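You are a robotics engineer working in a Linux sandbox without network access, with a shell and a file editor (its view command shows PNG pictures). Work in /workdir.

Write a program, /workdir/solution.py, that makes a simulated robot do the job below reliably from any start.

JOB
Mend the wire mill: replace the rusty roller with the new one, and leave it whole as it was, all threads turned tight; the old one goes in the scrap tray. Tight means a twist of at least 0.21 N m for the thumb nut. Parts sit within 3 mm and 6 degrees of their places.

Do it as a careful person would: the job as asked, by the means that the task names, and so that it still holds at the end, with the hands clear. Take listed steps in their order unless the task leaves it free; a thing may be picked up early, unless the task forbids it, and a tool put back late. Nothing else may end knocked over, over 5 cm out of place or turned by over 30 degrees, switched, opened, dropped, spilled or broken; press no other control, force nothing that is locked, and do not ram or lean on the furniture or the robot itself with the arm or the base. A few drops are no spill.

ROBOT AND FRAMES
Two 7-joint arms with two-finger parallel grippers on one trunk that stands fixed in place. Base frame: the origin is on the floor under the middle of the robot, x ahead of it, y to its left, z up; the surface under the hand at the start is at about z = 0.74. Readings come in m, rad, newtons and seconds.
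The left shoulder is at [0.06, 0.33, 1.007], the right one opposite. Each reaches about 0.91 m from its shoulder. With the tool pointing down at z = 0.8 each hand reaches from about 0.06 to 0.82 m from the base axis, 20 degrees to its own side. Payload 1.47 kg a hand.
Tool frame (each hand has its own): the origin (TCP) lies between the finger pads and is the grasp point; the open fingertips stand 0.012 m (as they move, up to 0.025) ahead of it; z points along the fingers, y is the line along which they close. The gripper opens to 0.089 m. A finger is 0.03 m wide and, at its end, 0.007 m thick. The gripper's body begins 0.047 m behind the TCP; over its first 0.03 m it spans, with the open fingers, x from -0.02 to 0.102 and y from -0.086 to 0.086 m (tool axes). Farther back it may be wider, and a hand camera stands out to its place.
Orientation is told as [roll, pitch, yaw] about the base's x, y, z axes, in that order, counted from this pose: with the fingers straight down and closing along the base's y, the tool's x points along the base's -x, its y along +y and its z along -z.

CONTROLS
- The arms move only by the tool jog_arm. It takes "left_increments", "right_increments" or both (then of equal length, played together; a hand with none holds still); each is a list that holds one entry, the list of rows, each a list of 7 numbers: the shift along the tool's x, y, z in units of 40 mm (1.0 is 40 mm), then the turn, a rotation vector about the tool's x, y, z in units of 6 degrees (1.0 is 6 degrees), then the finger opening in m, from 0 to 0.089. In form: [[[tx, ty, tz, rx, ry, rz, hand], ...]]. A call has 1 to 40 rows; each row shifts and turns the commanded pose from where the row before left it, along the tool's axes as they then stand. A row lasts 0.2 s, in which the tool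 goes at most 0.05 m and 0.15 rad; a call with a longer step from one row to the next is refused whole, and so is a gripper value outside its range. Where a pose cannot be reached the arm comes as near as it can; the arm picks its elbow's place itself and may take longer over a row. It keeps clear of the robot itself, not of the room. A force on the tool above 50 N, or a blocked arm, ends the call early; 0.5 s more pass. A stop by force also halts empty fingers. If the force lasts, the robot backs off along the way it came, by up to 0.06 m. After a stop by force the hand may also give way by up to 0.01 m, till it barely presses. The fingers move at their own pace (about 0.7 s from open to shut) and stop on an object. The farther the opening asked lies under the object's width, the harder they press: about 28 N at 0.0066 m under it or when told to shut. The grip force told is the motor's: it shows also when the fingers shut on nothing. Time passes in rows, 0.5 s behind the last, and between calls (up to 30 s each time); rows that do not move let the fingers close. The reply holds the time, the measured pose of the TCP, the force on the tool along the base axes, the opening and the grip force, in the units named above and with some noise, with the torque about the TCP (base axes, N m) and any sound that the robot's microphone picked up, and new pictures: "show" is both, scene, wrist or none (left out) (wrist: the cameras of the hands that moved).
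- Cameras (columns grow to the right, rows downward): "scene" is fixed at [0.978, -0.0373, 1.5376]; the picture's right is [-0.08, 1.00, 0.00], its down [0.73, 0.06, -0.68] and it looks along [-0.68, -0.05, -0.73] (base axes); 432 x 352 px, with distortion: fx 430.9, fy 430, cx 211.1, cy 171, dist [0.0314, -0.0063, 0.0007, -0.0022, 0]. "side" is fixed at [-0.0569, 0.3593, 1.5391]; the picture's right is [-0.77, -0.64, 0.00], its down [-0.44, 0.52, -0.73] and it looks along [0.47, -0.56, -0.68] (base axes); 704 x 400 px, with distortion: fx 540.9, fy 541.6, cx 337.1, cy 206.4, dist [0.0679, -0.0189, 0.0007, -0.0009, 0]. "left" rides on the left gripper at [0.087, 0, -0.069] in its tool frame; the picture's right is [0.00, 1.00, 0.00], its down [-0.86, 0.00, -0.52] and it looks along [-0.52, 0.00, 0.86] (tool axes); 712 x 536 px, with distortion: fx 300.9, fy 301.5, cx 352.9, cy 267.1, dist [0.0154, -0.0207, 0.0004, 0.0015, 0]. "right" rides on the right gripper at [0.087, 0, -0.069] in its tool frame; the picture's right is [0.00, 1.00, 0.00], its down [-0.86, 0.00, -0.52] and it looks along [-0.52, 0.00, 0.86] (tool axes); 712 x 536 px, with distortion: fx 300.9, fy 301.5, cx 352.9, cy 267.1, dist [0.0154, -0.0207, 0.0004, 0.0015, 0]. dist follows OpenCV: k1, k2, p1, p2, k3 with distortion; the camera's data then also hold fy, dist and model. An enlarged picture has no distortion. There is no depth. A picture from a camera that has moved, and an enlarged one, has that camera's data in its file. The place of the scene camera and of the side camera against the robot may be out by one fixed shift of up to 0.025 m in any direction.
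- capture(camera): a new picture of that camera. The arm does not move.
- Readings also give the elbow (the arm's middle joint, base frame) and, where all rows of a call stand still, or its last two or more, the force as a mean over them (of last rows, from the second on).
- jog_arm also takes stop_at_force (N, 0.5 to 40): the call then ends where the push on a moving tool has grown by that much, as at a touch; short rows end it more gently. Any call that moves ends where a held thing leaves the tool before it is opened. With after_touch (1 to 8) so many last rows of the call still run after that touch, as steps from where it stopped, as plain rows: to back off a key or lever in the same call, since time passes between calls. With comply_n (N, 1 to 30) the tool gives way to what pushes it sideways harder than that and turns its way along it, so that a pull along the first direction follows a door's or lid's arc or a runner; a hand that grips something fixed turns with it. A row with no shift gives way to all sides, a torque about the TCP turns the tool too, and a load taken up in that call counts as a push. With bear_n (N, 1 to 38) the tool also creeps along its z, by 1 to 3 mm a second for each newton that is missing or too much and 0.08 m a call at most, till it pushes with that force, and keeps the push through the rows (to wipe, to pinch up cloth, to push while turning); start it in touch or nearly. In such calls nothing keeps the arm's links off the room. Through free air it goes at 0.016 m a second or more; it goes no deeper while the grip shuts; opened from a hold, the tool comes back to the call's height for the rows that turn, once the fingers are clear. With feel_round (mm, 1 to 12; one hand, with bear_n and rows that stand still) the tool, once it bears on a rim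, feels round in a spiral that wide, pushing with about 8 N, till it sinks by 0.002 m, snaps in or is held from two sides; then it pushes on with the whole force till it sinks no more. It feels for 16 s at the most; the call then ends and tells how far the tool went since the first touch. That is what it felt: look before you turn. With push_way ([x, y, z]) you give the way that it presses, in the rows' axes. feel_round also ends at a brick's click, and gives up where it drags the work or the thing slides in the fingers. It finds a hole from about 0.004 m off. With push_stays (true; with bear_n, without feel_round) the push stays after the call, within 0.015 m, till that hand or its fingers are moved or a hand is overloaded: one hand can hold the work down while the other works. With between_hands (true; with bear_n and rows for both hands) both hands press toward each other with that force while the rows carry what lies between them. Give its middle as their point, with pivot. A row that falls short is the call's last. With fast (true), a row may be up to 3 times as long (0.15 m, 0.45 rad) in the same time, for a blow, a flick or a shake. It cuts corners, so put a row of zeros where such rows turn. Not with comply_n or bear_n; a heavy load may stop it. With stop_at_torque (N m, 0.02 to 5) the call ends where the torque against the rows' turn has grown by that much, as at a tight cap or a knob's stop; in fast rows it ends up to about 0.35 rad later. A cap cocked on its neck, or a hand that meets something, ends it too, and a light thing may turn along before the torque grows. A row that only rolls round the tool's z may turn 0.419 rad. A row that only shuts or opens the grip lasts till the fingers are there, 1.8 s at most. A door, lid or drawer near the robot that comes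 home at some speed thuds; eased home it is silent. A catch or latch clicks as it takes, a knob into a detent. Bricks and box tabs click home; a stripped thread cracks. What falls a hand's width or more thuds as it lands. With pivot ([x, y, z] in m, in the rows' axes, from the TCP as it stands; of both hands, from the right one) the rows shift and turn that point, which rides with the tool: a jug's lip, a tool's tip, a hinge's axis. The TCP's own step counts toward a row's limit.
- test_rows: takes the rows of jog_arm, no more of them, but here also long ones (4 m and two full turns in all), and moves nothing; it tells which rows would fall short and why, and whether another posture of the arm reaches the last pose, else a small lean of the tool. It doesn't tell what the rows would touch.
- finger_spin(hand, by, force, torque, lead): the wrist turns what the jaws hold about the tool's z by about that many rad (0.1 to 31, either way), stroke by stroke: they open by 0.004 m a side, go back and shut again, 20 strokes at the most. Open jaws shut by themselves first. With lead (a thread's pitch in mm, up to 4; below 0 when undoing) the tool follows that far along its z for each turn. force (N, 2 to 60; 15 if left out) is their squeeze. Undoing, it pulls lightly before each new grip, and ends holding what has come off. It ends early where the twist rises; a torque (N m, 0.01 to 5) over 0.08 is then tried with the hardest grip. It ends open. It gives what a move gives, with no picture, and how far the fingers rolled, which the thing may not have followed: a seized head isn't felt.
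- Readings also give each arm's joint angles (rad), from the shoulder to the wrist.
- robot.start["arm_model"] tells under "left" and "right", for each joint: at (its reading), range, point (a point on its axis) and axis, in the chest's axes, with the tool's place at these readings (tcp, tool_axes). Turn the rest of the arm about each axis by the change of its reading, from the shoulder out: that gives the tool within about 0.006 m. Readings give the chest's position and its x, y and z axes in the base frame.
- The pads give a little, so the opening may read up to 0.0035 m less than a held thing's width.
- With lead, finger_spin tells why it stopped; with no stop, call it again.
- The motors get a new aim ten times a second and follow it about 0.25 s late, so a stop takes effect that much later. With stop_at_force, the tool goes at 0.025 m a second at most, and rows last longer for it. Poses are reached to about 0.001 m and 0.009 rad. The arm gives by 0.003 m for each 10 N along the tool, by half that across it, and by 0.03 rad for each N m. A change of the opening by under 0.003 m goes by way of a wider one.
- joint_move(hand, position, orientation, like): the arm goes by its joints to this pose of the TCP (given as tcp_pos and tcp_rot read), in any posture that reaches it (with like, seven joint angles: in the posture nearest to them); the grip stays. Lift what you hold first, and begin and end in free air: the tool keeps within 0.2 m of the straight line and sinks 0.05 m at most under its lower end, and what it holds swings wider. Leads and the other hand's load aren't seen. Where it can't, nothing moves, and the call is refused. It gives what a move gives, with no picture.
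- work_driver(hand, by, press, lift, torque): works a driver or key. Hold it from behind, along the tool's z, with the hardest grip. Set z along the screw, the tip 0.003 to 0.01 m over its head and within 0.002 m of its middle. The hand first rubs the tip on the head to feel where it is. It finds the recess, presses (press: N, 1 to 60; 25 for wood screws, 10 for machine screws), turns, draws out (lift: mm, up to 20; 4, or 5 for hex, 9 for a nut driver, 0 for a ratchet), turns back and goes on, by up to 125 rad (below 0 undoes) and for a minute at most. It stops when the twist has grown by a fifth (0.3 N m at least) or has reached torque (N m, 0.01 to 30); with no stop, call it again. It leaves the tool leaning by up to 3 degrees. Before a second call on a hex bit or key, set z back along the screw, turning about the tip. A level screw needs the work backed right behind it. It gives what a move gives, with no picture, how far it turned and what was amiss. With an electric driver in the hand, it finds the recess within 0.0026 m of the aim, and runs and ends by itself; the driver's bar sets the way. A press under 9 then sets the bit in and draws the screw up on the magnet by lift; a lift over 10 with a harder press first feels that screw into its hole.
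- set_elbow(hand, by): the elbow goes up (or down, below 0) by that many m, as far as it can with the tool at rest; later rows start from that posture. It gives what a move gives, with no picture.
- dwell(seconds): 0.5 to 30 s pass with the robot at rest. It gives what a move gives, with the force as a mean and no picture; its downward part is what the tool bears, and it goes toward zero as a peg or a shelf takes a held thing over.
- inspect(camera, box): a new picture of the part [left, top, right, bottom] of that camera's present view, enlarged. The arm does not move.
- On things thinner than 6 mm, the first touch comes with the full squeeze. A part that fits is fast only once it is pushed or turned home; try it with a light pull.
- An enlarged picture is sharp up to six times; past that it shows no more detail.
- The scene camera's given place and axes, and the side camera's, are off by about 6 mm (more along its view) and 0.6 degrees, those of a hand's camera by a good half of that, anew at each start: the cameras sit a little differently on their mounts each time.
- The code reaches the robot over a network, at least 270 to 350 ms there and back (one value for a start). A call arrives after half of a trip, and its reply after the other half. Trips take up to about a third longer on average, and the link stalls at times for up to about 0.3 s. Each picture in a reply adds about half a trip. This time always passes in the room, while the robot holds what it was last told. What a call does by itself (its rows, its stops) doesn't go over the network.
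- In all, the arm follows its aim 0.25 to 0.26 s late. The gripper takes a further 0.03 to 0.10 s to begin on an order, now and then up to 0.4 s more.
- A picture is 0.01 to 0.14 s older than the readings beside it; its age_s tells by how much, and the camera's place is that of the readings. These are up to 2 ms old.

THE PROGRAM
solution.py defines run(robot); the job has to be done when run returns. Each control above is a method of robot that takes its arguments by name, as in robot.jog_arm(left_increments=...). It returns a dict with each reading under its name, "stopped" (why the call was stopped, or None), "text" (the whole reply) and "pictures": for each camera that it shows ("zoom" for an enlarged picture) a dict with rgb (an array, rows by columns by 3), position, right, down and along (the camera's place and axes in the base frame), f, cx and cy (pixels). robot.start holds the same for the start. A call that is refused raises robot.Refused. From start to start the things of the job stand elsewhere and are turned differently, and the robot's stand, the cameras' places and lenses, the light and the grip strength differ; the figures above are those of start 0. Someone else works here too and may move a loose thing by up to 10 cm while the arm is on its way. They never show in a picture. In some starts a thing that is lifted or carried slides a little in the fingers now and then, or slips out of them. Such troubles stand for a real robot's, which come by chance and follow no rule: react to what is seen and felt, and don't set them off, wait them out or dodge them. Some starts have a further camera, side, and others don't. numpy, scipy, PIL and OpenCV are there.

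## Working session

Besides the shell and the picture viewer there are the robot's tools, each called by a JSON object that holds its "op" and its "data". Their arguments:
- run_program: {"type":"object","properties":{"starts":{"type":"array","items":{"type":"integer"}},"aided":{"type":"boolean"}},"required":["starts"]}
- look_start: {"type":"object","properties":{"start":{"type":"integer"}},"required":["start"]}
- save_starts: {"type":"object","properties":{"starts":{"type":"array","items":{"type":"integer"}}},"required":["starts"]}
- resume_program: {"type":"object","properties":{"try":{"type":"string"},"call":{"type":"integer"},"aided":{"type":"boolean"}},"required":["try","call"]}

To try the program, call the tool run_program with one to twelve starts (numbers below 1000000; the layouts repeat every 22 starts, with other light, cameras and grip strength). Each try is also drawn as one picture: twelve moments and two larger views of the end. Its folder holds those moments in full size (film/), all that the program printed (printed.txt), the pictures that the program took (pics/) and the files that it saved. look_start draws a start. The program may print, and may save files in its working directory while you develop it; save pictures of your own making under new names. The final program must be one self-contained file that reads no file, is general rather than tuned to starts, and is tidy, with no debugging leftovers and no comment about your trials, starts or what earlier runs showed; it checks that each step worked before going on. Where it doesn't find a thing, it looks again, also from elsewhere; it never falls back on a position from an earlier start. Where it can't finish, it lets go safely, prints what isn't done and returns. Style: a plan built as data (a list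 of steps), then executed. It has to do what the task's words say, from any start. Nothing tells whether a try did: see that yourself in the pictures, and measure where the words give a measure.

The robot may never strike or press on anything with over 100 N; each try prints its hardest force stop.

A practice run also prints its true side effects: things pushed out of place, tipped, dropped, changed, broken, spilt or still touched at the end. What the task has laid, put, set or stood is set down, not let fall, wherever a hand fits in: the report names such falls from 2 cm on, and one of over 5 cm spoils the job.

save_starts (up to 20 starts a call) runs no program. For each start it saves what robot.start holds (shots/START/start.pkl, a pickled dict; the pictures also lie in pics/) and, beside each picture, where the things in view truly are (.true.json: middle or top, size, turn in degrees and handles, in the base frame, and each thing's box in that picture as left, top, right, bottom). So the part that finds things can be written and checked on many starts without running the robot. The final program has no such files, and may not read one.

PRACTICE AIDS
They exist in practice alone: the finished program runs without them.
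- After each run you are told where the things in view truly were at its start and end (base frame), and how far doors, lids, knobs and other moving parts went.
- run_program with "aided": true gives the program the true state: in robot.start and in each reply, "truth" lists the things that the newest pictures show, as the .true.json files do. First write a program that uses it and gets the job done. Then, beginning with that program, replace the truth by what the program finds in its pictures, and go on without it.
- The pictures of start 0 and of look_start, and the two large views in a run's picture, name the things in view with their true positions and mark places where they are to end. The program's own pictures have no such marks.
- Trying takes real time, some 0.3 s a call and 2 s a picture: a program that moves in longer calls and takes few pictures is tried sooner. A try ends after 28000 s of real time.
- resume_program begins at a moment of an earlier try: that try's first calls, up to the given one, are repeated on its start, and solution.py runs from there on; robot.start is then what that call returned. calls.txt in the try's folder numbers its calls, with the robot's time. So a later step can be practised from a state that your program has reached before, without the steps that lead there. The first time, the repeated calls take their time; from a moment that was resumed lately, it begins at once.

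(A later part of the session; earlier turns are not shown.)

```bash
cd /workdir; cat src/c_arm.py src/d_bench.py
```

```text
# ------------------------------------------------------------------ arms

DOWN = np.diag([-1.0, 1.0, -1.0, 1.0])
ARM_LENGTH = 0.6488                     # from the shoulder to the wrist
HAND_LENGTH, WRIST_OFFSET = 0.247, 0.076
ROLL_RANGE = 2.6                        # of the last joint, either way
WIDE, OPEN, AJAR, SHUT = 0.085, 0.048, 0.041, 0.02


def between(start, end, step):
    """Poses from one to another, at most a step and a row's turn apart."""
    change = untwist(inv(start) @ end)
    count = math.ceil(max(norm(change[:3]) / step, norm(change[3:]) / 0.14, 1))
    return [start @ twist(change * k / count) for k in range(1, count + 1)]


class Arm:
    """One arm with its camera. Its wind is the hand's yaw, counted from the way the arm points."""

    def __init__(self, robot, side):
        self.robot, self.side = robot, side
        start, model = robot.start, robot.start["arm_model"][side]
        self.shoulder = start["chest position"] + np.array(model["point"][0]) @ start["chest axes"]
        self.roll_sign = np.sign(np.dot(model["axis"][6], model["tool_axes"][2]))
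        self.read(start)
        self.opening = min(self.width, 0.089)
        self.mount = np.zeros(6)
        self.load = self.hold = None    # the thing in the hand, and its pose in the tool frame
        self.first_view = View(start["pictures"][side], self.mount, self.body())
        self.camera_to_tool = inv(self.first_view.reported) @ self.tool

    def read(self, reply):
        self.tool = np.eye(4)
        self.tool[:3, :3] = Rotation.from_euler("xyz", reply[self.side + "_tcp_rot"]).as_matrix()
        self.tool[:3, 3] = reply[self.side + "_tcp_pos"]
        self.tool = self.tool @ DOWN
        self.width = reply[self.side + "_gripper_width"]
        self.last_joint = reply[self.side + "_joint angles"][6] * self.roll_sign

    def body(self):
        return self.tool, gripper(round(self.width / MM))

    def look(self):
        picture = self.robot.capture(camera=self.side)["pictures"][self.side]
        view = View(picture, self.mount, None)
        self.tool = view.reported @ self.camera_to_tool
        view.hand = self.body()
        return view

    def holds_something(self):
        return self.opening <= SHUT < self.width - 3 * MM

    # -- reach

    def polar(self, tool):
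        """Radius, bearing, height, wind and the three numbers of the tilt of a tool pose."""
        x, y = tool[:2, 3] - self.shoulder[:2]
        bearing, yaw = np.arctan2(y, x), heading(tool @ DOWN)
        tilt = untwist(pose(yaw=-yaw) @ tool @ DOWN)[3:]
        return np.r_[np.hypot(x, y), bearing, tool[2, 3], (yaw - bearing) % TURN, tilt]

    def unpolar(self, radius, bearing, height, wind, *tilt):
        place = self.shoulder[:2] + radius * np.array([np.cos(bearing), np.sin(bearing)])
        return pose((*place, height), bearing + wind) @ twist([0, 0, 0, *(tilt or (0, 0, 0))]) @ DOWN

    def ceiling(self, radius):
        """The highest that the upright hand gets at this distance from the shoulder."""
        rise = np.sqrt(max((ARM_LENGTH - 0.5 * MM) ** 2 - (radius - WRIST_OFFSET) ** 2, 0))
        return self.shoulder[2] + rise - HAND_LENGTH

    def strain(self, tool):
        """How awkward a pose is for this arm; over 1 it is out of reach."""
        radius, bearing, height, wind = self.polar(tool)[:4]
        if radius > ARM_LENGTH + WRIST_OFFSET or height > self.ceiling(radius) - 12 * MM:
            return np.inf
        inward = -bearing * np.sign(self.shoulder[1])
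        return max(abs(wind - np.pi) / (135 * DEG), 0.22 / radius, inward / (80 * DEG))

    def above(self, tool, height):
        """A pose raised by a height, or by as much as the arm can."""
        room = self.ceiling(self.polar(tool)[0]) - tool[2, 3]
        return raised(tool, np.clip(room, 0, height))

    def lookout(self, place, height, wind):
        """The upright pose at this height that is nearest to a place."""
        radius, bearing = self.polar(pose((*place, 0)))[:2]
        rise = height + HAND_LENGTH - self.shoulder[2]
        farthest = np.sqrt(ARM_LENGTH ** 2 - rise ** 2) + WRIST_OFFSET - 0.02
        return self.unpolar(np.clip(radius, 0.28, farthest), bearing, height, wind)

    def rest(self):
        return self.unpolar(0.3, 25 * DEG * np.sign(self.shoulder[1]), 1.1, np.pi)

    def path(self, goal, cruise):
        """Poses that lead to a goal, no lower on the way than a cruising height."""
        start, end = self.polar(self.tool), self.polar(goal)
        start[3] += TURN * round((np.pi - self.last_joint - start[3]) / TURN)
        change = end - start
        length = np.hypot(change[0], change[1] * max(start[0], end[0]))
        count = math.ceil(max(length / 0.035, abs(change[1] + change[3]) / 0.13, 1))
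        corners = [self.tool]
        for point in np.linspace(start, end, count + 1):
            point[2] = max(point[2], min(cruise, self.ceiling(point[0])))
            if np.abs(self.unpolar(*point) - corners[-1]).max() > 1e-6:
                corners.append(self.unpolar(*point))
        return [p for a, b in zip(corners, corners[1:] + [goal]) for p in between(a, b, 0.04)]

    # -- moves

    def jog(self, steps, opening=None, **stop):
        """Sets the fingers, then makes the steps. Tells whether the stop asked for ended them."""
        if opening is not None and opening != self.opening:
            self.opening, steps = opening, [np.zeros(6), *steps]
        if not len(steps):
            return False
        units = np.repeat([0.04, 6 * DEG], 3)
        rows = [[*map(float, step / units), float(self.opening)] for step in steps]
        reply = self.robot.jog_arm(**{self.side + "_increments": [rows]}, **stop)
        self.read(reply)
        note_reply(self, reply, rows, stop)  #DEV
        if self.load and not self.holds_something():
            raise Trouble(f"the {self.load.name} slipped out of the {self.side} hand")
        if reply["stopped"] and not (stop and "asked" in reply["stopped"]):
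            raise Trouble(f"the {self.side} arm was stopped: {reply['stopped']}")
        return bool(reply["stopped"])

    def grip(self, opening):
        self.jog([], opening)

    def follow(self, poses, step=0.045, **stop):
        """Goes through the poses. Tells whether the stop asked for ended the move."""
        while poses:
            poses = between(self.tool, poses[0], step) + poses[1:]
            chain, poses = [self.tool] + poses[:40], poses[40:]
            if self.jog([untwist(inv(a) @ b) for a, b in zip(chain, chain[1:])], **stop):
                return True
            if self.miss(chain[-1]) > 15 * MM:
                raise Trouble(f"the {self.side} arm fell short of its aim")
        return False

    def miss(self, goal):
        """How far the hand is from a pose, with a degree counting as about a millimetre."""
        error = untwist(inv(goal) @ self.tool)
        return max(norm(error[:3]), 0.06 * norm(error[3:]))

    def settle(self, goal, within=0.4 * MM):
        """Goes to a pose in free air, and corrects what the joints' play leaves over."""
        for _ in range(4):
            if self.miss(goal) > within:
                self.follow([goal], 0.02)
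        note("settle", untwist(inv(goal) @ self.tool) / np.repeat([MM, DEG], 3))  #DEV

    def feel(self, goal, force, step=5 * MM):
        """Moves slowly to a pose. Tells whether it met something that pushed back so hard."""
        return self.follow([goal], step, stop_at_force=force)

    def roll_room(self, way):
        """How far the hand can still roll clockwise (way 1) or anticlockwise (-1)."""
        return ROLL_RANGE - way * self.last_joint

    def roll(self, angle, opening, advance=0.0, rate=0.41, **stop):
        """Rolls the hand clockwise. Returns the angle made and whether the stop ended it."""
        before, count = self.last_joint, math.ceil(abs(angle) / rate + 1e-9)
        stopped = self.jog([np.array([0, 0, advance, 0, 0, angle]) / count] * count, opening, **stop)
        return self.last_joint - before, stopped


# ------------------------------------------------------------------ what is where

SURVEY_HEIGHT = 1.05                    # the fingers clear the leaflet up here
SURE, FOUND = 0.75, 0.62                # scores of a sighting
CLEARANCE = 0.025


class Bench:
    """The things on the table, how to find them, and how to move the hands among them."""

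    def __init__(self, robot):
        self.arms = [Arm(robot, "left"), Arm(robot, "right")]
        self.fitter = self.busy = None  # the arm that works on the mill; the arm now in use
        self.views = [arm.first_view for arm in self.arms]
        self.things = {thing.name: thing for thing in (
            Thing("mill", MILL), Thing("scrap tray", TRAY), Thing("leaflet", LEAFLET),
            Thing("new roller", roller("grey"), (0, 0, 75.2)),
            Thing("rusty roller", roller("rust"), (0, 0, 75.2)),
            Thing("grooved roller", roller("dark"), (0, 0, 105.6)),
            Thing("bridge", BRIDGE, (0, 0, 130.5)),
            Thing("crank-side nut", NUT, (STUD_X, 0, 147.5)),
            Thing("other nut", NUT, (-STUD_X, 0, 147.5)))}
        self.mill, self.tray, self.leaflet, new_roller, *self.parts = self.things.values()
        for part in self.parts:
            part.mounted = True
        self.parts.append(new_roller)

    def mounted(self):
        return [part for part in self.parts if part.mounted]

    def seat(self, part):
        return self.mill.pose @ part.seat

    def solids(self, thing):
        """The solids to fit: the mill's include the parts that are in it."""
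        parts = self.mounted() if thing is self.mill else []
        return thing.shape.solids + [solid.shifted(part.seat[:3, 3])
                                     for part in parts for solid in part.shape.solids]

    def standing(self, but=None):
        """The things whose place is known, other than those in a hand."""
        left_out = [but, *(arm.load for arm in self.arms), *(self.mounted() * (but is self.mill))]
        return [t for t in self.things.values() if t.pose is not None and t not in left_out]

    def blockers(self, thing):
        """What may hide a thing from a camera."""
        held = [(arm.tool @ arm.hold, arm.load.shape.solids)
                for arm in self.arms if arm.load not in (None, thing)]
        return held + [(other.pose, other.shape.solids) for other in self.standing(thing)]

    # -- seeing

    def look(self, arm):
        view = arm.look()
        note_view(self, arm, view)  #DEV
        return view

    def sight(self, thing, view, guess, leeway):
        """Fits a thing near a guessed pose, and scores it by its edges and colours."""
        blockers = self.blockers(thing)
        edges, found = view.fit(self.solids(thing), guess, leeway, blockers)
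        if found is None:
            return UNSEEN
        colours = view.likeness(thing.shape, found, blockers)
        note("  sight", thing.name, "edges %.2f colours %.2f" % (edges, colours), untwist(inv(guess) @ found) / np.repeat([MM, DEG], 3))  #DEV
        return Sighting((edges + 0.25 * colours) * ramp(colours, 0.1, 0.35), found)

    def polish(self, thing, view, guess):
        """The best of several fits about a pose on the table, for either way round."""
        turns = [0] if thing.shape is NUT else [0, 4, -4, 180, 184, 176]
        return best([self.sight(thing, view, guess @ pose(yaw=turn * DEG), spread(5, 5, 1, yaw=3))
                     for turn in turns])

    def search(self, thing, views, centre, radius):
        """The best sighting of a thing on the table within a radius, in the first view to be sure."""
        found = UNSEEN
        for view in views:
            guesses = view.sweep(thing.shape, centre, radius, self.blockers(thing), 5)
            rough = best([self.sight(thing, view, guess, spread(9, 9, 1, yaw=6))
                          for guess in guesses if not self.taken(thing, guess)])
            if rough.score > FOUND - 0.15:
                found = best([found, rough, self.polish(thing, view, rough.pose)])
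            if found.score > SURE:
                break
        note("search", thing.name, "%.2f" % found.score, found.pose is not None and untwist(found.pose))  #DEV
        return found

    def taken(self, thing, place):
        """Whether another part is known to lie at a place."""
        return any(apart(place, part.pose) < 0.02 for part in self.standing(thing)
                   if part in self.parts and not part.mounted)

    def lookouts(self, centre, arms):
        """Yields views of a place from above it, then from all around it."""
        offsets = np.r_[np.zeros((1, 3)), ring(0.2, 0, 4)][:, :2]
        for offset, arm in product(offsets, arms):
            for wind in (80 * DEG, 280 * DEG):
                self.travel(arm, arm.lookout(centre + offset, SURVEY_HEIGHT, wind))
                yield self.look(arm)

    def find(self, thing, views, centre, radius):
        """Finds a thing in these views, or else goes and looks for it from elsewhere."""
        found = self.search(thing, views, centre, radius)
        carrying = [arm for arm in self.arms if arm.load]
        nearest = sorted(self.arms, key=lambda arm: norm(arm.shoulder[:2] - centre))
        more_views = self.lookouts(centre, carrying or nearest)
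        while found.score < FOUND:
            view = next(more_views, None)
            if view is None:
                raise Trouble(f"the {thing.name} is not to be seen")
            found = self.search(thing, [view], centre, max(radius, 0.35))
        thing.pose = lying(found.pose, thing.shape)

    def follow_up(self, thing, view):
        """Brings the pose of a loose thing up to date. Tells whether it is still where it was."""
        before = thing.pose
        found = self.polish(thing, view, before)
        if found.score > FOUND:
            thing.pose = lying(found.pose, thing.shape)
        else:
            self.find(thing, [view], before[:2, 3], 0.14)
        if thing.shape in (NUT, BRIDGE, TRAY):
            thing.pose = min((thing.pose @ turn for turn in symmetries(thing)),
                             key=lambda same: abs(heading(inv(before) @ same)))
        return apart(before, thing.pose) < 0.015 and abs(heading(inv(before) @ thing.pose)) < 0.2

    def calibrate(self, views):
        """Fits the mill's pose and the mounts of the hand cameras to all the views at once."""
        solids = self.solids(self.mill)
        fits = [(view, view.fit(solids, self.mill.pose, spread(14, 14, 6, 1, 1, 3), []))
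                for view in views]
        note("calibrate", [round(fit.score, 2) for _, fit in fits])  #DEV
        seen = [(view, inv(view.camera) @ fit.pose) for view, fit in fits if fit.score > 0.42]
        if sum(view.mount is self.fitter.mount for view, _ in seen) < 3:
            raise Trouble("the mill is not clear in enough views")
        leeway = np.r_[spread(50, 50, yaw=10), np.tile(spread(4, 4, 4, 0.5, 0.5, 0.5), 2)]
        for reach in (0, 0, 3, 2, 2, 2):
            rates, offsets, weights = [], [], []
            for view, alone in seen:
                outline = view.outline(solids, self.mill.pose, [])
                if reach:
                    found, weight = view.nearest_edges(outline, reach)
                else:
                    found = outline.by_pose @ untwist(inv(self.mill.pose) @ view.camera @ alone)
                    weight = np.ones(len(found))
                rates.append(np.hstack([outline.by_pose] + [
                    outline.by_mount * (view.mount is arm.mount) for arm in self.arms]))
                offsets.append(found)
                weights.append(weight)
            moved = np.concatenate([np.zeros(6)] + [arm.mount for arm in self.arms])
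            step = solve(*map(np.concatenate, (rates, offsets, weights)), moved, leeway)
            self.mill.pose = self.mill.pose @ twist(step[:6])
            for arm, change in zip(self.arms, step[6:].reshape(2, 6)):
                arm.mount += change
        note("mill", untwist(self.mill.pose), [round(w.mean(), 2) for w in weights], *[arm.mount / np.repeat([MM, DEG], 3) for arm in self.arms])  #DEV
        for part in self.mounted():
            part.pose = self.seat(part)

    def find_leaflet(self, views):
        """The leaflet is only an obstacle, so its colours place it well enough."""
        self.leaflet.pose = None
        blockers = self.blockers(self.leaflet)
        guesses = [guess for view in views
                   for guess in view.sweep(LEAFLET, self.mill.pose[:2, 3], 0.45, blockers, 2)]
        scores = [sorted(view.likeness(LEAFLET, guess, blockers) for view in views)[-3:]
                  for guess in guesses]
        scores = np.mean(scores, axis=1)
        note("leaflet", [(round(s, 2), untwist(inv(self.mill.pose) @ g)[[0, 1, 5]].round(3).tolist()) for s, g in sorted(zip(scores, guesses), key=lambda x: -x[0])[:6]])  #DEV
        if scores.max() > 0.55:
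            self.leaflet.pose = guesses[scores.argmax()]

    @cached_property
    def roughness(self):
        """A function that tells how little places on the table look like bare wood."""
        corner, cell, count = self.mill.pose[:2, 3] - 0.4, 5 * MM, 160
        points = np.c_[corner + grid(range(count), range(count)) * cell,
                       np.full(count ** 2, TABLE_HEIGHT)]
        rough = np.ones((count, count))
        for view in self.views:
            pixels, shown = view.project(points, [(self.mill.pose, MILL.solids)])
            energy = cv2.GaussianBlur(view.slopes[..., 0] + view.slopes[..., 2], (0, 0), 2.5)
            odd = np.max([ramp(np.sqrt(energy), 0.012, 0.025)]
                         + [view.colours[name] for name in ("blue", "red", "dark")], axis=0)
            seen = sample(odd, pixels.reshape(count, count, 2))
            rough = np.minimum(rough, np.where(shown.reshape(count, count), seen, 1))
        rough = cv2.dilate(rough, np.ones((5, 5)))
        note_map(rough)  #DEV
        return lambda places: sample(rough, ((places[None, :, :2] - corner) / cell)[..., ::-1])[0]

    # -- moving about

    def obstacles(self, but=None):
        return np.concatenate([np.zeros((0, 3))] + [apply(thing.pose, thing.skin)
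                                                    for thing in self.standing(but)])

    def clearance(self, points, tool, opening, load=None, hold=None):
        """How near the hand, with its load, comes to the points; it counts up to 5 cm."""
        local = apply(inv(tool), points)
        local = local[norm(local[:, :2], axis=1) < 0.17]
        gaps = [solid.distance(local) for solid in gripper(round(opening / MM)) + [CAMERA_BODY]]
        if load:
            local = apply(inv(hold), local)
            gaps += [solid.distance(local) for solid in load.shape.solids]
        return np.min(gaps, initial=0.05)

    def travel(self, arm, goal):
        """Takes a hand to a pose by the lowest way that is clear, with the other arm out of it."""
        other, self.busy = self.busy, arm
        if other not in (arm, None):
            self.busy = other
            self.travel(other, other.rest())
            self.busy = arm
        if arm.miss(goal) < 2 * MM:
            return
        points = self.obstacles()

        def gap(tool):
            return self.clearance(points, tool, max(arm.width, arm.opening), arm.load, arm.hold)

        ends = [(tool, gap(tool) - MM) for tool in (arm.tool, goal)]
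        ways = []
        for cruise in np.arange(max(min(arm.tool[2, 3], goal[2, 3]), 0.84), 1.13, 0.02):
            path = arm.path(goal, cruise)
            wanted = [min(CLEARANCE, *(room + 0.4 * apart(tool, end) for end, room in ends))
                      for tool in path]
            ways.append((min(gap(tool) - room for tool, room in zip(path, wanted)), path))
            if ways[-1][0] >= 0:
                break
        spare, path = max(ways, key=lambda way: way[0])
        note("travel", arm.side, "cruise %.3f spare %.4f rows %d" % (cruise, spare, len(path)), arm.polar(goal)[:4])  #DEV
        if spare < -0.015:
            raise Trouble(f"there is no clear way for the {arm.side} hand")
        arm.follow(path)


def best(sightings):
    return max(sightings, key=lambda sighting: sighting.score, default=UNSEEN)


def lying(frame, shape):
    """The level pose on the table under a pose."""
    return pose((*frame[:2, 3], TABLE_HEIGHT + shape.rest), heading(frame))


def symmetries(thing):
    """The turns that leave a thing as it was."""
    count = 12 if thing.shape is NUT else 2 if thing.shape in (BRIDGE, TRAY) else 1
    return [pose(yaw=k * TURN / count) for k in range(count)]
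```

```bash
cd /workdir; cat src/e_job.py; cat build.py dev/hooks.py
```

```text
# ------------------------------------------------------------------ the job's steps

GRIP_HEIGHT = 16.5 * MM                 # of the tool over a part's origin
HOVER = 0.075
THREAD_LENGTH = 8 * MM                  # a nut rises so far till it is off its stud
SNUG, TIGHT = 0.15, (0.33, 0.29, 0.26)  # N m; the lower twists are for fingers that slip
NUDGES = np.r_[np.zeros((2, 3)), ring(1.2 * MM, 0, 6), ring(2.4 * MM, 0, 8)]

Way = namedtuple("Way", "cost arm grip")


class Job(Bench):
    """The steps of the repair. Each starts from what is known, so it can be run again."""

    def survey(self):
        """Finds the mill, picks the arm that will work on it, then finds the other things."""
        mill = self.mill
        self.find(mill, self.views, np.array([0.55, 0.0]), 0.6)
        for part in self.mounted():
            part.pose = self.seat(part)
        studs = [self.seat(part) for part in self.parts if part.shape is NUT]
        self.fitter = min(self.arms, key=lambda arm: max(arm.polar(stud)[0] for stud in studs))
        self.busy = next(arm for arm in self.arms if arm is not self.fitter)
        arm, centre = self.fitter, mill.pose[:2, 3]
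        for wind in np.pi - np.sign(arm.last_joint) * np.array([120, 40, -40, -120]) * DEG:
            self.travel(arm, arm.lookout(centre, SURVEY_HEIGHT, wind))
            self.views.insert(0, self.look(arm))
        self.confirm_crank_side()
        self.calibrate(self.views)
        self.find_leaflet(self.views)
        for thing in (self.tray, self.things["new roller"]):
            self.find(thing, self.views, centre, 0.4)

    def confirm_crank_side(self):
        turns = [self.mill.pose, self.mill.pose @ pose(yaw=np.pi)]
        self.mill.pose = max(turns, key=lambda guess: sum(
            self.sight(self.mill, view, guess, spread(12, 12, 5, yaw=3)).score
            for view in self.views[:4]))

    # -- taking and leaving

    def ways(self, part, place, goals, arms):
        """The ways to take a part at a place and bring it to one of the goals, the easiest first."""
        points, found = self.obstacles(part), []
        shifts = [0] if part.mounted or part.shape is NUT else [0, -12 * MM, 12 * MM]
        turns = symmetries(part) if part.shape is NUT else [pose(), pose(yaw=np.pi)]
        for arm, turn, shift in product(arms, turns, shifts):
            grip = turn @ pose((shift, 0, GRIP_HEIGHT)) @ DOWN
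            strain = max(arm.strain(place @ grip),
                         min((arm.strain(goal @ grip) for goal in goals), default=0))
            if strain > 1:
                continue
            room = min([self.clearance(points, place @ grip, OPEN)] + [
                self.clearance(points, goal @ grip, AJAR) for goal in goals[:1] if shift])
            if room > 0:
                cost = strain + 60 * abs(shift) + 200 * max(0.012 - room, 0) + (arm is not self.busy)
                found.append(Way(cost, arm, grip))
        return sorted(found, key=lambda way: way.cost)

    def fetch(self, part, goals=(), arms=None):
        """Gets a part into a hand that can bring it to a goal, if need be by way of the table."""
        for _ in range(8):
            ways = self.ways(part, part.pose, goals, arms or self.arms)
            takers = [self.fitter] if part.mounted else self.arms
            direct = [way for way in ways if way.arm in takers]
            _, arm, grip = (direct or self.ways(part, part.pose, (), takers) or [Way(0, None, None)])[0]
            if arm is None:
                raise Trouble(f"no hand can get at the {part.name}")
            self.travel(arm, arm.above(part.pose @ grip, 0.1 if part.mounted else HOVER))
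            arm.grip(OPEN)
            if part.mounted:
                self.check_seat(part, self.look(arm))
            elif not self.follow_up(part, self.look(arm)) or arm is not self.busy:
                continue
            self.pick(arm, part, part.pose @ grip)
            if direct:
                return arm
            self.park(arm, lambda spot: self.ways(part, spot, goals, arms or self.arms))
        raise Trouble(f"the {part.name} does not stay where it is")

    def pick(self, arm, part, tool):
        arm.settle(arm.above(tool, min(arm.tool[2, 3] - tool[2, 3], HOVER)), 1.5 * MM)
        if arm.feel(tool, 5):
            raise Trouble(f"the fingers met something on their way to the {part.name}")
        arm.settle(tool, 0.6 * MM)
        arm.grip(SHUT)
        if not arm.holds_something():
            raise Trouble(f"the fingers missed the {part.name}")
        self.take_up(arm, part)
        if not part.mounted:
            arm.follow([arm.above(arm.tool, 0.04)], 0.015)
            return
        for height in (0.012, self.entry_height(part) + 3 * MM):
            if arm.feel(raised(tool, height), 16):
                arm.feel(tool, 8)
                self.let_go(arm)
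                raise Trouble(f"the {part.name} is stuck in the mill")
        part.mounted = False

    @staticmethod
    def take_up(arm, part):
        """Notes that a part is in the hand; the fingers have centred it between them."""
        hold = inv(arm.tool) @ part.pose
        if part.shape is not NUT:
            hold = pose(hold[:3, 3]) @ pose(yaw=-wrap(2 * heading(hold)) / 2) @ pose(-hold[:3, 3]) @ hold
        hold[1, 3] = 0
        arm.load, arm.hold = part, hold

    def check_hold(self, arm):
        """Measures how the part lies in the hand. Tells whether it was seen clearly."""
        view, part = self.look(arm), arm.load
        round_nut = part.shape is NUT
        close = spread(2, 2, 1.5, 2, 2) if round_nut else spread(3, 1, 2, 4, 3, 1.5)
        loose = spread(7, 7, 5, 12, 12) if round_nut else spread(12, 1, 8, 12, 14, 2)
        found = Sighting(0, arm.tool @ arm.hold)
        for leeway in (close, loose, close):
            sighting = self.sight(part, view, found.pose, leeway)
            if sighting.score > found.score + 0.02:
                found = sighting
        if found.score > FOUND:
            arm.hold = inv(arm.tool) @ found.pose
        note("hold", part.name, "%.2f" % found.score, untwist(arm.hold @ DOWN) / np.repeat([MM, DEG], 3))  #DEV
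        return view, found.score > FOUND

    def let_go(self, arm):
        """Opens the fingers and lifts the hand clear."""
        if arm.load and not arm.load.mounted:
            arm.load.pose = arm.tool @ arm.hold
        arm.load = arm.hold = None
        arm.grip(AJAR)
        arm.follow([arm.above(arm.tool, 0.03)], 0.01)
        arm.follow([arm.above(arm.tool, max(HOVER - 0.03, 0))], 0.025)

    def lower(self, arm, goal):
        """Sets the held part down at a pose. Tells whether it met the surface there."""
        tool = goal @ inv(arm.hold)
        touched = (arm.feel(raised(tool, 6 * MM), 4) or arm.feel(raised(tool, -7 * MM), 4, 2 * MM))
        note("lowered", touched, untwist(inv(goal) @ arm.tool @ arm.hold) / np.repeat([MM, DEG], 3))  #DEV
        if touched and arm.tool[2, 3] - tool[2, 3] < 5 * MM:
            return True
        arm.follow([arm.above(arm.tool, 0.04)], 0.015)
        return False

    def free_spots(self, arm):
        """Yields poses on bare table near the mill where this hand can leave its part."""
        part, points = arm.load, self.obstacles()
        low = points[points[:, 2] < TABLE_HEIGHT + 0.06]
        footprint = part.skin[::max(len(part.skin) // 40, 1)]
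        spots = []
        for x, y, yaw in grid(np.arange(-0.24, 0.25, 0.02), np.arange(-0.24, 0.25, 0.02),
                              np.arange(0, 360, 45) * DEG):
            if not 0.09 < np.hypot(x, y) < 0.25:
                continue
            spot = self.mill.pose @ pose((x, y, part.shape.rest), yaw)
            places = apply(spot, footprint)
            reach = norm(places[:, :2] - self.mill.pose[:2, 3], axis=1).max()
            strain = arm.strain(raised(spot @ inv(arm.hold), HOVER))
            if strain < 0.9 and reach < 0.28:
                spots.append((reach + 0.08 * strain + 0.4 * self.roughness(places).mean(), spot))
        spots.sort(key=lambda entry: entry[0])
        for room in (0.04, 0.025):
            for _, spot in spots:
                local = apply(inv(spot), low)
                if (min(solid.distance(local).min() for solid in part.shape.solids) > room
                        and self.clearance(points, spot @ inv(arm.hold), OPEN) > room / 2):
                    yield spot

    def park(self, arm, suits=None):
        """Puts the held part down on a free spot, which also suits the caller."""
        part, tried = arm.load, []
        for _ in range(4):
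            spot = next((spot for spot in self.free_spots(arm)
                         if all(apart(spot, other) > 0.06 for other in tried)
                         and (suits is None or suits(spot))), None)
            if spot is None:
                break
            note("spot", part.name, untwist(inv(self.mill.pose) @ spot))  #DEV
            self.travel(arm, arm.above(spot @ inv(arm.hold), 0.05))
            self.check_hold(arm)
            arm.settle(arm.above(spot @ inv(arm.hold), 0.04), 3 * MM)
            if self.lower(arm, spot):
                self.let_go(arm)
                part.pose = lying(part.pose, part.shape)
                self.follow_up(part, self.look(arm))
                return
            tried.append(spot)
        raise Trouble(f"there is no free spot for the {part.name}")

    # -- in and out of the mill

    @staticmethod
    def entry_height(part):
        """How far over its seat a part is just clear of the studs or slots that take it."""
        top = STUD_TOP if part.shape in (NUT, BRIDGE) else 114
        return (top + 3) * MM + part.shape.solids[part.shape is NUT].half[2] - (
            part.seat[2, 3] + part.shape.solids[part.shape is NUT].centre[2])

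    def check_seat(self, part, view):
        """Makes sure by a view that a part sits in its seat."""
        score, found = self.sight(part, view, self.seat(part), spread(3, 3, 3, 2, 2, 2))
        if found is None or score < 0.5 or norm(found[:3, 3] - self.seat(part)[:3, 3]) > 4 * MM:
            raise Trouble(f"the {part.name} is not seen in its seat")

    def take_out(self, name):
        """Lifts a part out of the mill and lays it on the table."""
        part = self.things[name]
        if part.mounted:
            self.park(self.fetch(part))

    def scrap(self, name):
        """Lays a part in the scrap tray."""
        part = self.things[name]

        def places():
            return [raised(self.tray.pose, 4 * MM + part.shape.rest) @ turn
                    for turn in symmetries(self.tray)]

        arm = self.fetch(part, places())
        for _ in range(4):
            place = min(places(), key=lambda place: arm.strain(place @ inv(arm.hold)))
            if arm.strain(place @ inv(arm.hold)) > 1.05:
                raise Trouble("the scrap tray is out of this hand's reach")
            self.travel(arm, arm.above(place @ inv(arm.hold), 0.09))
            view, _ = self.check_hold(arm)
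            if not self.follow_up(self.tray, view):
                continue
            place = min(places(), key=lambda other: abs(heading(inv(place) @ other)))
            arm.settle(arm.above(place @ inv(arm.hold), 0.04), 1.5 * MM)
            if self.lower(arm, place):
                self.let_go(arm)
                self.check_scrapped(part, self.look(arm))
                return
        raise Trouble(f"the {name} does not go into the scrap tray")

    def check_scrapped(self, part, view):
        found = self.sight(part, view, part.pose, spread(8, 8, 3, 5, 3, 6))
        tray = self.sight(self.tray, view, self.tray.pose, spread(6, 6, 1, yaw=4))
        if min(found.score, tray.score) < 0.5:
            raise Trouble(f"the {part.name} is not seen in the scrap tray")

    def line_up(self, arm, nudge):
        """Holds a part just over its seat, off by a nudge. Returns the tool's pose at the seat."""
        part = arm.load
        _, seen = self.check_hold(arm)
        if not seen:
            raise Trouble(f"the {part.name} is not clear in the hand")
        seat = self.seat(part) @ pose(nudge)
        if part.shape is NUT:
            seat = pose(seat[:3, 3], heading(arm.tool @ arm.hold))
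        tool = seat @ inv(arm.hold)
        arm.settle(arm.above(tool, self.entry_height(part) + 4 * MM), 0.8 * MM)
        arm.settle(arm.above(tool, self.entry_height(part)))
        return tool

    def put_in(self, name):
        """Lowers a roller or the bridge into its seat."""
        part = self.things[name]
        if part.mounted:
            return self.look_at_seat(part)
        arm, entry = self.fetch(part, [self.seat(part)], [self.fitter]), self.entry_height(part)
        self.travel(arm, arm.above(self.seat(part) @ inv(arm.hold), entry + 0.02))
        for nudge in NUDGES:
            tool = self.line_up(arm, nudge)
            depths = [entry - 8 * MM, *np.arange(entry - 0.02, 8 * MM, -0.02), 3 * MM, -6 * MM]
            touched = any(arm.feel(raised(tool, depth), 7, 2.5 * MM) for depth in depths)
            note("put in", touched, untwist(inv(tool) @ arm.tool) / np.repeat([MM, DEG], 3))  #DEV
            if touched and arm.tool[2, 3] - tool[2, 3] < 2.5 * MM:
                part.mounted, part.pose = True, self.seat(part)
                self.let_go(arm)
                return self.look_at_seat(part)
            arm.feel(raised(tool, entry + 5 * MM), 25)
        raise Trouble(f"the {name} does not go into its seat")

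    def look_at_seat(self, part):
        arm = self.fitter
        self.travel(arm, arm.lookout(part.pose[:2, 3], max(part.pose[2, 3] + 0.09, 0.93),
                                     np.clip(arm.polar(arm.tool)[3], 1, TURN - 1)))
        self.check_seat(part, self.look(arm))

    # -- threads

    def on_nut(self, nut, height):
        """The tool's pose, at its present yaw, for a nut that is this far over its seat."""
        place = self.seat(nut)[:3, 3] + [0, 0, GRIP_HEIGHT + np.clip(height, 0, THREAD_LENGTH)]
        return pose(place, heading(self.fitter.tool @ DOWN)) @ DOWN

    def go_to_nut(self, nut, way):
        """Brings the open fingers round a nut on its stud."""
        arm, place = self.fitter, self.seat(nut)
        tool = arm.unpolar(*arm.polar(raised(place, GRIP_HEIGHT))[:3], np.pi + way * 110 * DEG)
        self.travel(arm, arm.above(tool, 0.04))
        arm.grip(OPEN)
        arm.settle(arm.above(tool, 0.025), 1.2 * MM)
        if arm.feel(self.on_nut(nut, nut.height), 5):
            raise Trouble(f"the fingers met something on their way to the {nut.name}")

    def stroke(self, nut, way, longest=TURN, **options):
        """Takes a fresh grip on a nut and turns it. Tells whether a stop ended the turn."""
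        arm = self.fitter
        arm.roll(-way * min(arm.roll_room(-way), max(longest - arm.roll_room(way), 0)), AJAR)
        arm.settle(self.on_nut(nut, nut.height), 0.9 * MM)
        arm.grip(SHUT)
        if not arm.holds_something():
            raise Trouble(f"the fingers missed the {nut.name}")
        angle = way * min(arm.roll_room(way), longest)
        # A nut that comes off must not be pressed back, or it catches in its thread again.
        advance = angle / TURN * THREAD_PITCH - (way < 0) * 0.5 * MM
        turned, stopped = arm.roll(angle, SHUT, advance, **options)
        nut.height -= turned / TURN * THREAD_PITCH
        note("stroke", nut.name, "turned %.2f height %.2f" % (turned, nut.height / MM), stopped)  #DEV
        return stopped

    def comes_off(self):
        """Pulls lightly at the nut in the hand."""
        arm = self.fitter
        return not arm.feel(raised(arm.tool, 5 * MM), 5, 2 * MM)

    def unscrew(self, name):
        """Turns a nut off its stud and lays it on the table."""
        nut, arm = self.things[name], self.fitter
        if not nut.mounted:
            return
        self.go_to_nut(nut, -1)
        for _ in range(16):
            if nut.height > THREAD_LENGTH + 1.5 * MM:
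                self.stroke(nut, 1, 2.5)
                nut.height = THREAD_LENGTH - 2 * MM
            self.stroke(nut, -1)
            nut.pose = raised(self.seat(nut), min(nut.height, THREAD_LENGTH))
            hold = inv(arm.tool) @ nut.pose
            if nut.height > THREAD_LENGTH - 2.5 * MM and self.comes_off():
                nut.mounted, arm.load, arm.hold = False, nut, hold
                arm.follow([arm.above(arm.tool, 0.02)], 0.01)
                return self.park(arm)
        raise Trouble(f"the {name} does not come off")

    def start_thread(self, nut):
        """Sets a nut on its stud and turns it till the thread holds it."""
        arm = self.fetch(nut, [self.seat(nut) @ turn for turn in symmetries(nut)], [self.fitter])
        over = raised(self.seat(nut), GRIP_HEIGHT)
        for nudge in NUDGES:
            self.travel(arm, arm.above(arm.unpolar(*arm.polar(over)[:3], 290 * DEG), 0.035))
            tool = self.line_up(arm, nudge)
            if not arm.feel(raised(tool, THREAD_LENGTH - 5 * MM), 3, 1.5 * MM):
                arm.feel(arm.above(tool, 0.025), 15)
                continue
            note("on stud", untwist(inv(tool) @ arm.tool) / np.repeat([MM, DEG], 3))  #DEV
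            axis = arm.tool @ arm.hold
            axis, angles = pose(axis[:3, 3]), np.arange(1, 27) * 0.13
            arm.follow([axis @ pose((0, 0, -angle / TURN * THREAD_PITCH), -angle) @ inv(axis)
                        @ arm.tool for angle in angles])
            if not self.comes_off():
                nut.mounted, nut.pose = True, self.seat(nut)
                nut.height = THREAD_LENGTH - angles[-1] / TURN * THREAD_PITCH
                arm.load = arm.hold = None
                return
        raise Trouble(f"the {nut.name} does not take to its thread")

    def screw_on(self, name):
        """Runs a nut down its stud till it bears on the bridge."""
        nut = self.things[name]
        if nut.mounted:
            self.go_to_nut(nut, 1)
        else:
            self.start_thread(nut)
        for _ in range(14):
            if self.stroke(nut, 1, stop_at_torque=SNUG) and nut.height < 1.5 * MM:
                nut.height = 0
                return self.let_go(self.fitter)
        raise Trouble(f"the {name} does not come down on the bridge")

    def tighten(self, name):
        """Turns a nut that is down till it resists with well over the twist asked for."""
        nut = self.things[name]
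        self.go_to_nut(nut, 1)
        for twist_wanted in TIGHT:
            stopped = self.stroke(nut, 1, 2.5, rate=0.1, stop_at_torque=twist_wanted)
            nut.height = 0
            if stopped:
                self.let_go(self.fitter)
                return self.look_at_seat(nut)
        raise Trouble(f"the {name} does not get tight")

    # -- winding up

    def recover(self):
        """After a failed step: puts down what a hand holds, and lifts the hand clear."""
        arm = self.busy
        if arm is None:
            return
        if arm.load and not arm.holds_something():
            part = arm.load
            if not part.mounted:
                part.pose = lying(arm.tool @ arm.hold, part.shape)
            arm.load = arm.hold = None
        if arm.load and not arm.load.mounted:
            arm.feel(arm.above(arm.tool, 0.03), 25)
            self.park(arm)
        else:
            self.let_go(arm)

    def withdraw(self):
        arm = self.busy or self.arms[0]
        self.travel(arm, arm.rest())


# ------------------------------------------------------------------ the plan

PLAN = [
    ("find the mill, the scrap tray and the new roller", Job.survey, ()),
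    ("unscrew the crank-side nut", Job.unscrew, ("crank-side nut",)),
    ("unscrew the other nut", Job.unscrew, ("other nut",)),
    ("lift off the bridge", Job.take_out, ("bridge",)),
    ("take out the grooved roller", Job.take_out, ("grooved roller",)),
    ("lay the rusty roller in the scrap tray", Job.scrap, ("rusty roller",)),
    ("put in the new roller", Job.put_in, ("new roller",)),
    ("put back the grooved roller", Job.put_in, ("grooved roller",)),
    ("put back the bridge", Job.put_in, ("bridge",)),
    ("screw on the crank-side nut", Job.screw_on, ("crank-side nut",)),
    ("screw on the other nut", Job.screw_on, ("other nut",)),
    ("tighten the other nut", Job.tighten, ("other nut",)),
    ("tighten the crank-side nut", Job.tighten, ("crank-side nut",)),
]
ATTEMPTS = 4


def attempt(robot, what, action, *arguments):
    """Runs an action and tells whether it worked; if it did not, prints why."""
    note("=====", what)  #DEV
    try:
        action(*arguments)
        return True
    except (Trouble, robot.Refused) as trouble:
        print(f"Could not {what}: {trouble}.")
        note("TROUBLE", what, trouble)  #DEV
        return False


def run(robot):
    job = Job(robot)
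    for number, (what, step, arguments) in enumerate(PLAN):
        for _ in range(ATTEMPTS):
            if attempt(robot, what, step, job, *arguments):
                break
            attempt(robot, "clear the hand", job.recover)
        else:
            print("Not done:", "; ".join(what for what, _, _ in PLAN[number:]) + ".")
            break
    else:
        print("The mill is mended.")
    attempt(robot, "withdraw the hand", job.withdraw)
import sys,glob
s=''.join(open(f).read() for f in sorted(glob.glob('/workdir/src/[a-z]_*.py')))
if 'final' in sys.argv: s=''.join(l for l in s.splitlines(True) if not l.rstrip().endswith('#DEV'))
else: s+=open('/workdir/dev/hooks.py').read()+''.join(open(f).read() for f in sys.argv[1:])
open('/workdir/solution.py','w').write(s); compile(s,'solution.py','exec'); print(len(s.splitlines()),'lines')


# ---- DEV
import pickle as _pk, time as _tm
np.set_printoptions(suppress=True, linewidth=200, precision=3)
_LOG = open("log.txt", "w"); _VIEWS = []; _T = [0.0, 0]; _LAST = {}
def note(*a):
    print("%6.1f #%d" % tuple(_T), *a, file=_LOG, flush=True)
def _truth(reply):
    for t in reply.get("truth") or []:
        if "centre" in t:
            v = (tuple(t["centre"]), t.get("yaw"), t.get("tilt"))
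            if v not in _LAST.setdefault(t["name"], [])[-2:]:
                _LAST[t["name"]].append(v); note("      truth", t["name"], *v)
def note_reply(arm, reply, rows, stop):
    s = arm.side; _T[0] = reply["t"]
    extra = " | ".join(l for l in reply["text"].split("\n") if not l.startswith(("t:", "left_", "right_", "chest")) and "joints allow" not in l)
    note("    jog", s[0], len(rows), stop or "", reply[s + "_tcp_pos"], np.degrees(reply[s + "_tcp_rot"]).round(1), "F", reply[s + "_contact_force"], "Tz", reply[s + "_ft_torque"][2], "w", arm.width, reply[s + "_grasp_force"], "q", np.round(reply[s + "_joint angles"], 2), "ez", reply[s + "_elbow"][2], extra[:200])
def note_view(bench, arm, view):
    _VIEWS.append(dict(call=_T[1], side=arm.side, tool=arm.tool, width=arm.width, mount=arm.mount.copy(), load=arm.load and arm.load.name, hold=arm.hold,
                       things={n: (t.pose, t.mounted) for n, t in bench.things.items()}))
    _pk.dump(_VIEWS, open("views.pkl", "wb")); note("view", arm.side)
def note_map(rough):
    cv2.imwrite("rough_map.png", (rough * 255).astype(np.uint8))
class _Spy:
    def __init__(s, r): s._r = r; s.start = r.start; s.Refused = r.Refused
    def __getattr__(s, n):
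        f = getattr(s._r, n)
        def call(**k):
            o = f(**k); _T[1] += 1
            if n == "capture": _truth(o)
            return o
        return call
_run = run
def run(robot):
    t0 = _tm.process_time(); _truth(robot.start)
    _run(_Spy(robot)); print("sim time", _T[0], "calls", _T[1], "cpu", round(_tm.process_time() - t0))
```

```bash
cd /workdir; grep -v "    jog" runs/015_start9/log.txt | cut -c1-220 | head -120; ls runs/015_start9 runs/015_start9/pics | head -30
```

```text
   0.0 #0       truth new roller (0.508, 0.198, 0.755) 32.0 0
   0.0 #0       truth grooved roller (0.47, 0.025, 0.846) -90.0 0
   0.0 #0       truth mill bridge (0.47, 0.03, 0.869) -90.0 0
   0.0 #0       truth thumb nut (0.47, 0.109, 0.885) -90.0 0
   0.0 #0       truth thumb nut (0.47, -0.049, 0.885) -90.0 0
   0.0 #0       truth rusty roller (0.47, 0.025, 0.815) -90.0 0
   0.0 #0       truth scrap tray (0.335, -0.195, 0.752) -90.0 0
   0.0 #0 ===== find the mill, the scrap tray and the new roller
   0.0 #0   sight mill edges 0.64 colours 0.71 [ 2.851  0.995 -0.369  0.     0.     0.037]
   0.0 #0   sight mill edges 0.63 colours 0.35 [ 1.87  -1.04  -0.311  0.    -0.    -5.001]
   0.0 #0   sight mill edges 0.18 colours 0.35 [-0.018  7.946  0.053  0.     0.    -8.491]
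   0.0 #0   sight mill edges 0.24 colours 0.41 [ 5.079 -3.015  0.035  0.    -0.    -3.304]
   0.0 #0   sight mill edges 0.23 colours 0.34 [-8.615 13.989  0.13  -0.     0.    -3.473]
   0.0 #0   sight mill edges 0.65 colours 0.71 [ 0.059  0.1   -0.259  0.     0.    -0.011]
   0.0 #0   sight mill edges 0.65 colours 0.71 [ 0.071  0.095 -0.253  0.     0.    -3.962]
   0.0 #0   sight mill edges 0.65 colours 0.71 [ 0.071  0.157 -0.285  0.     0.     3.944]
   0.0 #0   sight mill edges 0.63 colours 0.35 [-0.03  -0.036 -0.221  0.    -0.    -0.072]
   0.0 #0   sight mill edges 0.63 colours 0.35 [ 0.017 -0.014 -0.19   0.    -0.    -4.015]
   0.0 #0   sight mill edges 0.63 colours 0.34 [-0.038 -0.041 -0.229  0.    -0.     3.85 ]
   0.0 #0 search mill 0.83 [ 0.471  0.03   0.739  0.     0.    -1.569]
   0.0 #0 travel right cruise 1.089 spare 0.0250 rows 29 [ 0.3   -0.436  1.1    3.142]
  11.5 #1 travel left cruise 1.050 spare 0.0250 rows 7 [ 0.508 -0.631  1.05   1.047]
  13.9 #3       truth wire mill leaflet (0.804, 0.056, 0.873) -103.0 0
  13.9 #3 view left
  13.9 #3 travel left cruise 1.048 spare 0.0250 rows 12 [ 0.508 -0.631  1.05   2.443]
  17.8 #5 view left
  17.8 #5 travel left cruise 1.050 spare 0.0250 rows 12 [ 0.508 -0.631  1.05   3.84 ]
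  21.6 #7 view left
  21.6 #7 travel left cruise 1.050 spare 0.0250 rows 12 [ 0.508 -0.631  1.05   5.236]
  25.3 #9 view left
  25.3 #9   sight mill edges 0.73 colours 0.73 [ 1.972 -0.007 -0.716  0.    -0.    -0.116]
  25.3 #9   sight mill edges 0.65 colours 0.75 [ 2.067 -1.071 -1.033  0.    -0.    -0.011]
  25.3 #9   sight mill edges 0.73 colours 0.87 [ 0.781 -1.295 -1.437 -0.    -0.     0.012]
  25.3 #9   sight mill edges 0.67 colours 0.52 [ 0.424 -0.045 -0.79  -0.    -0.    -0.058]
  25.3 #9   sight mill edges 0.67 colours 0.73 [-2.005  0.005 -0.826 -0.     0.    -0.155]
  25.3 #9   sight mill edges 0.62 colours 0.51 [-2.065  1.081 -1.084 -0.     0.    -0.039]
  25.3 #9   sight mill edges 0.75 colours 0.66 [-0.772  1.306 -1.455  0.     0.     0.032]
  25.3 #9   sight mill edges 0.66 colours 0.22 [-0.442  0.066 -0.86   0.    -0.    -0.075]
  25.3 #9 calibrate [np.float64(0.73), np.float64(0.65), np.float64(0.74), np.float64(0.67), np.float64(0.65), np.float64(0.6)]
  25.3 #9 mill [ 0.47   0.029  0.74  -0.    -0.    -1.571] [np.float64(0.72), np.float64(0.65), np.float64(0.74), np.float64(0.67), np.float64(0.65), np.float64(0.59)] [ 0.11  -0.188 -1.327 -0.027 -0.146  0.004] [-0.891 
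  25.3 #9 leaflet [(np.float64(0.73), [-0.027, 0.327, -0.174]), (np.float64(0.69), [-0.027, 0.333, -0.174]), (np.float64(0.67), [-0.027, 0.333, -0.262]), (np.float64(0.44), [0.04, 0.32, 0.873]), (np.float64(0.41), [-0.0,
  25.3 #9   sight scrap tray edges 0.58 colours 0.99 [-1.997  3.481 -0.049  0.    -0.    -0.533]
  25.3 #9   sight scrap tray edges 0.56 colours 0.98 [ 2.144 -3.147 -0.032 -0.     0.    -1.197]
  25.3 #9   sight scrap tray edges 0.55 colours 0.97 [16.332 -6.165  0.168  0.    -0.    -0.21 ]
  25.3 #9   sight scrap tray edges 0.45 colours 0.80 [-4.77   6.162 -0.071 -0.    -0.     0.146]
  25.3 #9   sight scrap tray edges 0.43 colours 0.63 [-2.328 -0.04  -0.003 -0.     0.     0.167]
  25.3 #9   sight scrap tray edges 0.57 colours 0.99 [-0.101 -0.172  0.007  0.    -0.    -0.252]
  25.3 #9   sight scrap tray edges 0.59 colours 0.99 [ 0.014  0.048 -0.054  0.    -0.    -3.56 ]
  25.3 #9   sight scrap tray edges 0.55 colours 0.98 [-0.194 -0.24   0.019  0.    -0.     2.885]
  25.3 #9   sight scrap tray edges 0.58 colours 0.99 [ 0.14   0.011  0.011 -0.     0.    -0.295]
  25.3 #9   sight scrap tray edges 0.58 colours 0.99 [-0.068  0.03  -0.052 -0.     0.    -3.445]
  25.3 #9   sight scrap tray edges 0.56 colours 0.98 [ 0.196  0.138  0.028 -0.     0.     3.003]
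  25.3 #9 search scrap tray 0.84 [ 0.335 -0.194  0.74  -0.    -0.    -1.572]
  25.3 #9   sight new roller edges 0.21 colours 0.32 [ 4.665 11.326 -0.122  0.    -0.    -2.245]
  25.3 #9   sight new roller edges 0.25 colours 0.49 [ 0.97   0.918 -0.023  0.    -0.     2.68 ]
  25.3 #9   sight new roller edges 0.19 colours 0.56 [ 6.349  8.392 -0.112  0.     0.     3.546]
  25.3 #9   sight new roller edges 0.16 colours 0.50 [ 1.105 -5.369 -0.085  0.    -0.     6.052]
  25.3 #9   sight new roller edges 0.16 colours 0.47 [-2.551  5.689 -0.08  -0.     0.     6.603]
  25.3 #9   sight new roller edges 0.64 colours 0.82 [-0.487  0.995 -0.033  0.    -0.     2.088]
  25.3 #9   sight new roller edges 0.56 colours 0.81 [-0.04  -1.189 -0.033 -0.    -0.    -2.764]
  25.3 #9   sight new roller edges 0.17 colours 0.24 [ 0.874 -7.002 -0.094 -0.    -0.     5.484]
  25.3 #9   sight new roller edges 0.41 colours 0.43 [ 1.58  -5.413 -0.027 -0.     0.     2.458]
  25.3 #9   sight new roller edges 0.27 colours 0.45 [-0.63   1.292 -0.063  0.    -0.     8.299]
  25.3 #9   sight new roller edges 0.64 colours 0.82 [ 0.133  0.092 -0.049  0.    -0.     0.089]
  25.3 #9   sight new roller edges 0.63 colours 0.82 [ 0.181 -0.054 -0.08   0.     0.    -3.473]
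  25.3 #9   sight new roller edges 0.64 colours 0.84 [-0.039  0.07  -0.022  0.    -0.     3.611]
  25.3 #9   sight new roller edges 0.56 colours 0.80 [-0.317 -0.089 -0.054 -0.    -0.    -0.133]
  25.3 #9   sight new roller edges 0.54 colours 0.81 [ 0.02   0.04  -0.029 -0.    -0.    -3.256]
  25.3 #9   sight new roller edges 0.55 colours 0.79 [-0.515 -0.167 -0.081 -0.     0.     3.329]
  25.3 #9 search new roller 0.84 [ 0.503  0.194  0.755  0.    -0.     0.553]
  25.3 #9 ===== unscrew the crank-side nut
  25.3 #9 travel left cruise 0.944 spare 0.0234 rows 33 [ 0.559 -0.748  0.944  1.222]
  58.0 #12 settle [-0.406 -0.186 -0.1    0.114  0.287  0.068]
  63.8 #16 settle [-0.486 -0.328  0.4    0.173  0.286 -0.344]
  68.8 #18 stroke crank-side nut turned -4.86 height 0.97 False
  74.4 #21 settle [ 0.525 -0.274  0.667  0.     0.     0.115]
  78.9 #23 stroke crank-side nut turned -4.54 height 1.87 False
  87.1 #28 settle [ 0.413  0.721 -0.73  -0.115 -0.     0.115]
  91.5 #30 stroke crank-side nut turned -4.55 height 2.78 False
  97.5 #33 settle [ 0.048  0.54  -0.225  0.172 -0.114  0.115]
 102.0 #35 stroke crank-side nut turned -4.56 height 3.68 False
 106.7 #37 settle [-0.404  0.244 -0.217 -0.286  0.172 -0.057]
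 111.1 #39 stroke crank-side nut turned -4.57 height 4.59 False
 115.7 #41 settle [-0.695  0.194  0.093  0.172 -0.115 -0.172]
 120.5 #43 stroke crank-side nut turned -4.56 height 5.50 False
 129.6 #49 settle [-0.342  0.462 -0.9    0.229 -0.114  0.229]
 134.0 #51 stroke crank-side nut turned -4.58 height 6.41 False
 143.0 #56 settle [ 0.523  0.217 -0.188 -0.001 -0.286 -0.286]
 147.4 #58 stroke crank-side nut turned -4.57 height 7.32 False
 150.2 #60 spot crank-side nut [0.04  0.12  0.011 0.    0.    3.142]
 150.2 #60 travel left cruise 0.940 spare 0.0016 rows 30 [ 0.631 -0.572  0.818  2.496]
 156.8 #61 TROUBLE unscrew the crank-side nut the crank-side nut slipped out of the left hand
 156.8 #61 ===== clear the hand
 160.9 #64 ===== unscrew the crank-side nut
 160.9 #64 ===== unscrew the other nut
 160.9 #64 travel left cruise 0.944 spare 0.0024 rows 35 [ 0.466 -0.496  0.944  1.222]
 172.2 #68 settle [ 0.577  0.405  0.9    0.115 -0.115 -0.037]
 176.7 #71 settle [-0.356 -0.513  0.2    0.     0.172 -0.229]
 181.3 #73 stroke other nut turned -5.13 height 1.02 False
 186.1 #75 settle [-0.219 -0.615  0.021 -0.    -0.115 -0.229]
 190.9 #77 stroke other nut turned -5.11 height 2.04 False
 195.8 #79 settle [ 0.693  0.103 -0.263 -0.286  0.115 -0.343]
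 200.4 #81 stroke other nut turned -5.13 height 3.06 False
 204.2 #82 settle [-0.82   0.121  0.057 -0.    -0.115 -0.   ]
 208.8 #84 stroke other nut turned -5.13 height 4.08 False
 212.6 #85 settle [ 0.506 -0.021  0.477 -0.115  0.    -0.   ]
 217.3 #87 stroke other nut turned -5.13 height 5.10 False
 223.2 #90 settle [ 0.042  0.528  0.198 -0.    -0.115 -0.229]
 227.8 #92 stroke other nut turned -5.15 height 6.12 False
 233.1 #94 settle [-0.626  0.265  0.323 -0.286 -0.     0.   ]
 237.7 #96 stroke other nut turned -5.17 height 7.15 False
 243.9 #99 settle [ 0.591  0.158  0.052  0.001  0.286 -0.344]
 248.5 #101 stroke other nut turned -5.18 height 8.18 False
 251.3 #103 spot other nut [0.04  0.12  0.011 0.    0.    3.142]
 251.3 #103 travel left cruise 0.940 spare 0.0025 rows 30 [ 0.631 -0.573  0.817  2.684]
 263.0 #105       truth thumb nut (0.588, -0.013, 0.798) -71.0 0
 263.0 #105       truth thumb nut (0.335, -0.029, 0.748) 44.0 180
 263.0 #105       truth scrap tray (0.334, -0.198, 0.752) -90.0 0
 263.0 #105 view left
 263.0 #105   sight other nut edges 0.77 colours 0.98 [-0.159 -0.942 -0.04   0.288 -0.271 -0.015]
runs/015_start9:
calls.txt
film
film.png
log.txt
pics
printed.txt
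rough_map.png
solution.py
views.pkl

runs/015_start9/pics:
000_left.json
000_left.png
000_right.json
000_right.png
000_scene.json
000_scene.png
000_side.json
000_side.png
004_left.json
004_left.png
007_left.json
007_left.png
009_left.json
009_left.png
012_left.json
012_left.png
131_left.json
131_left.png
```

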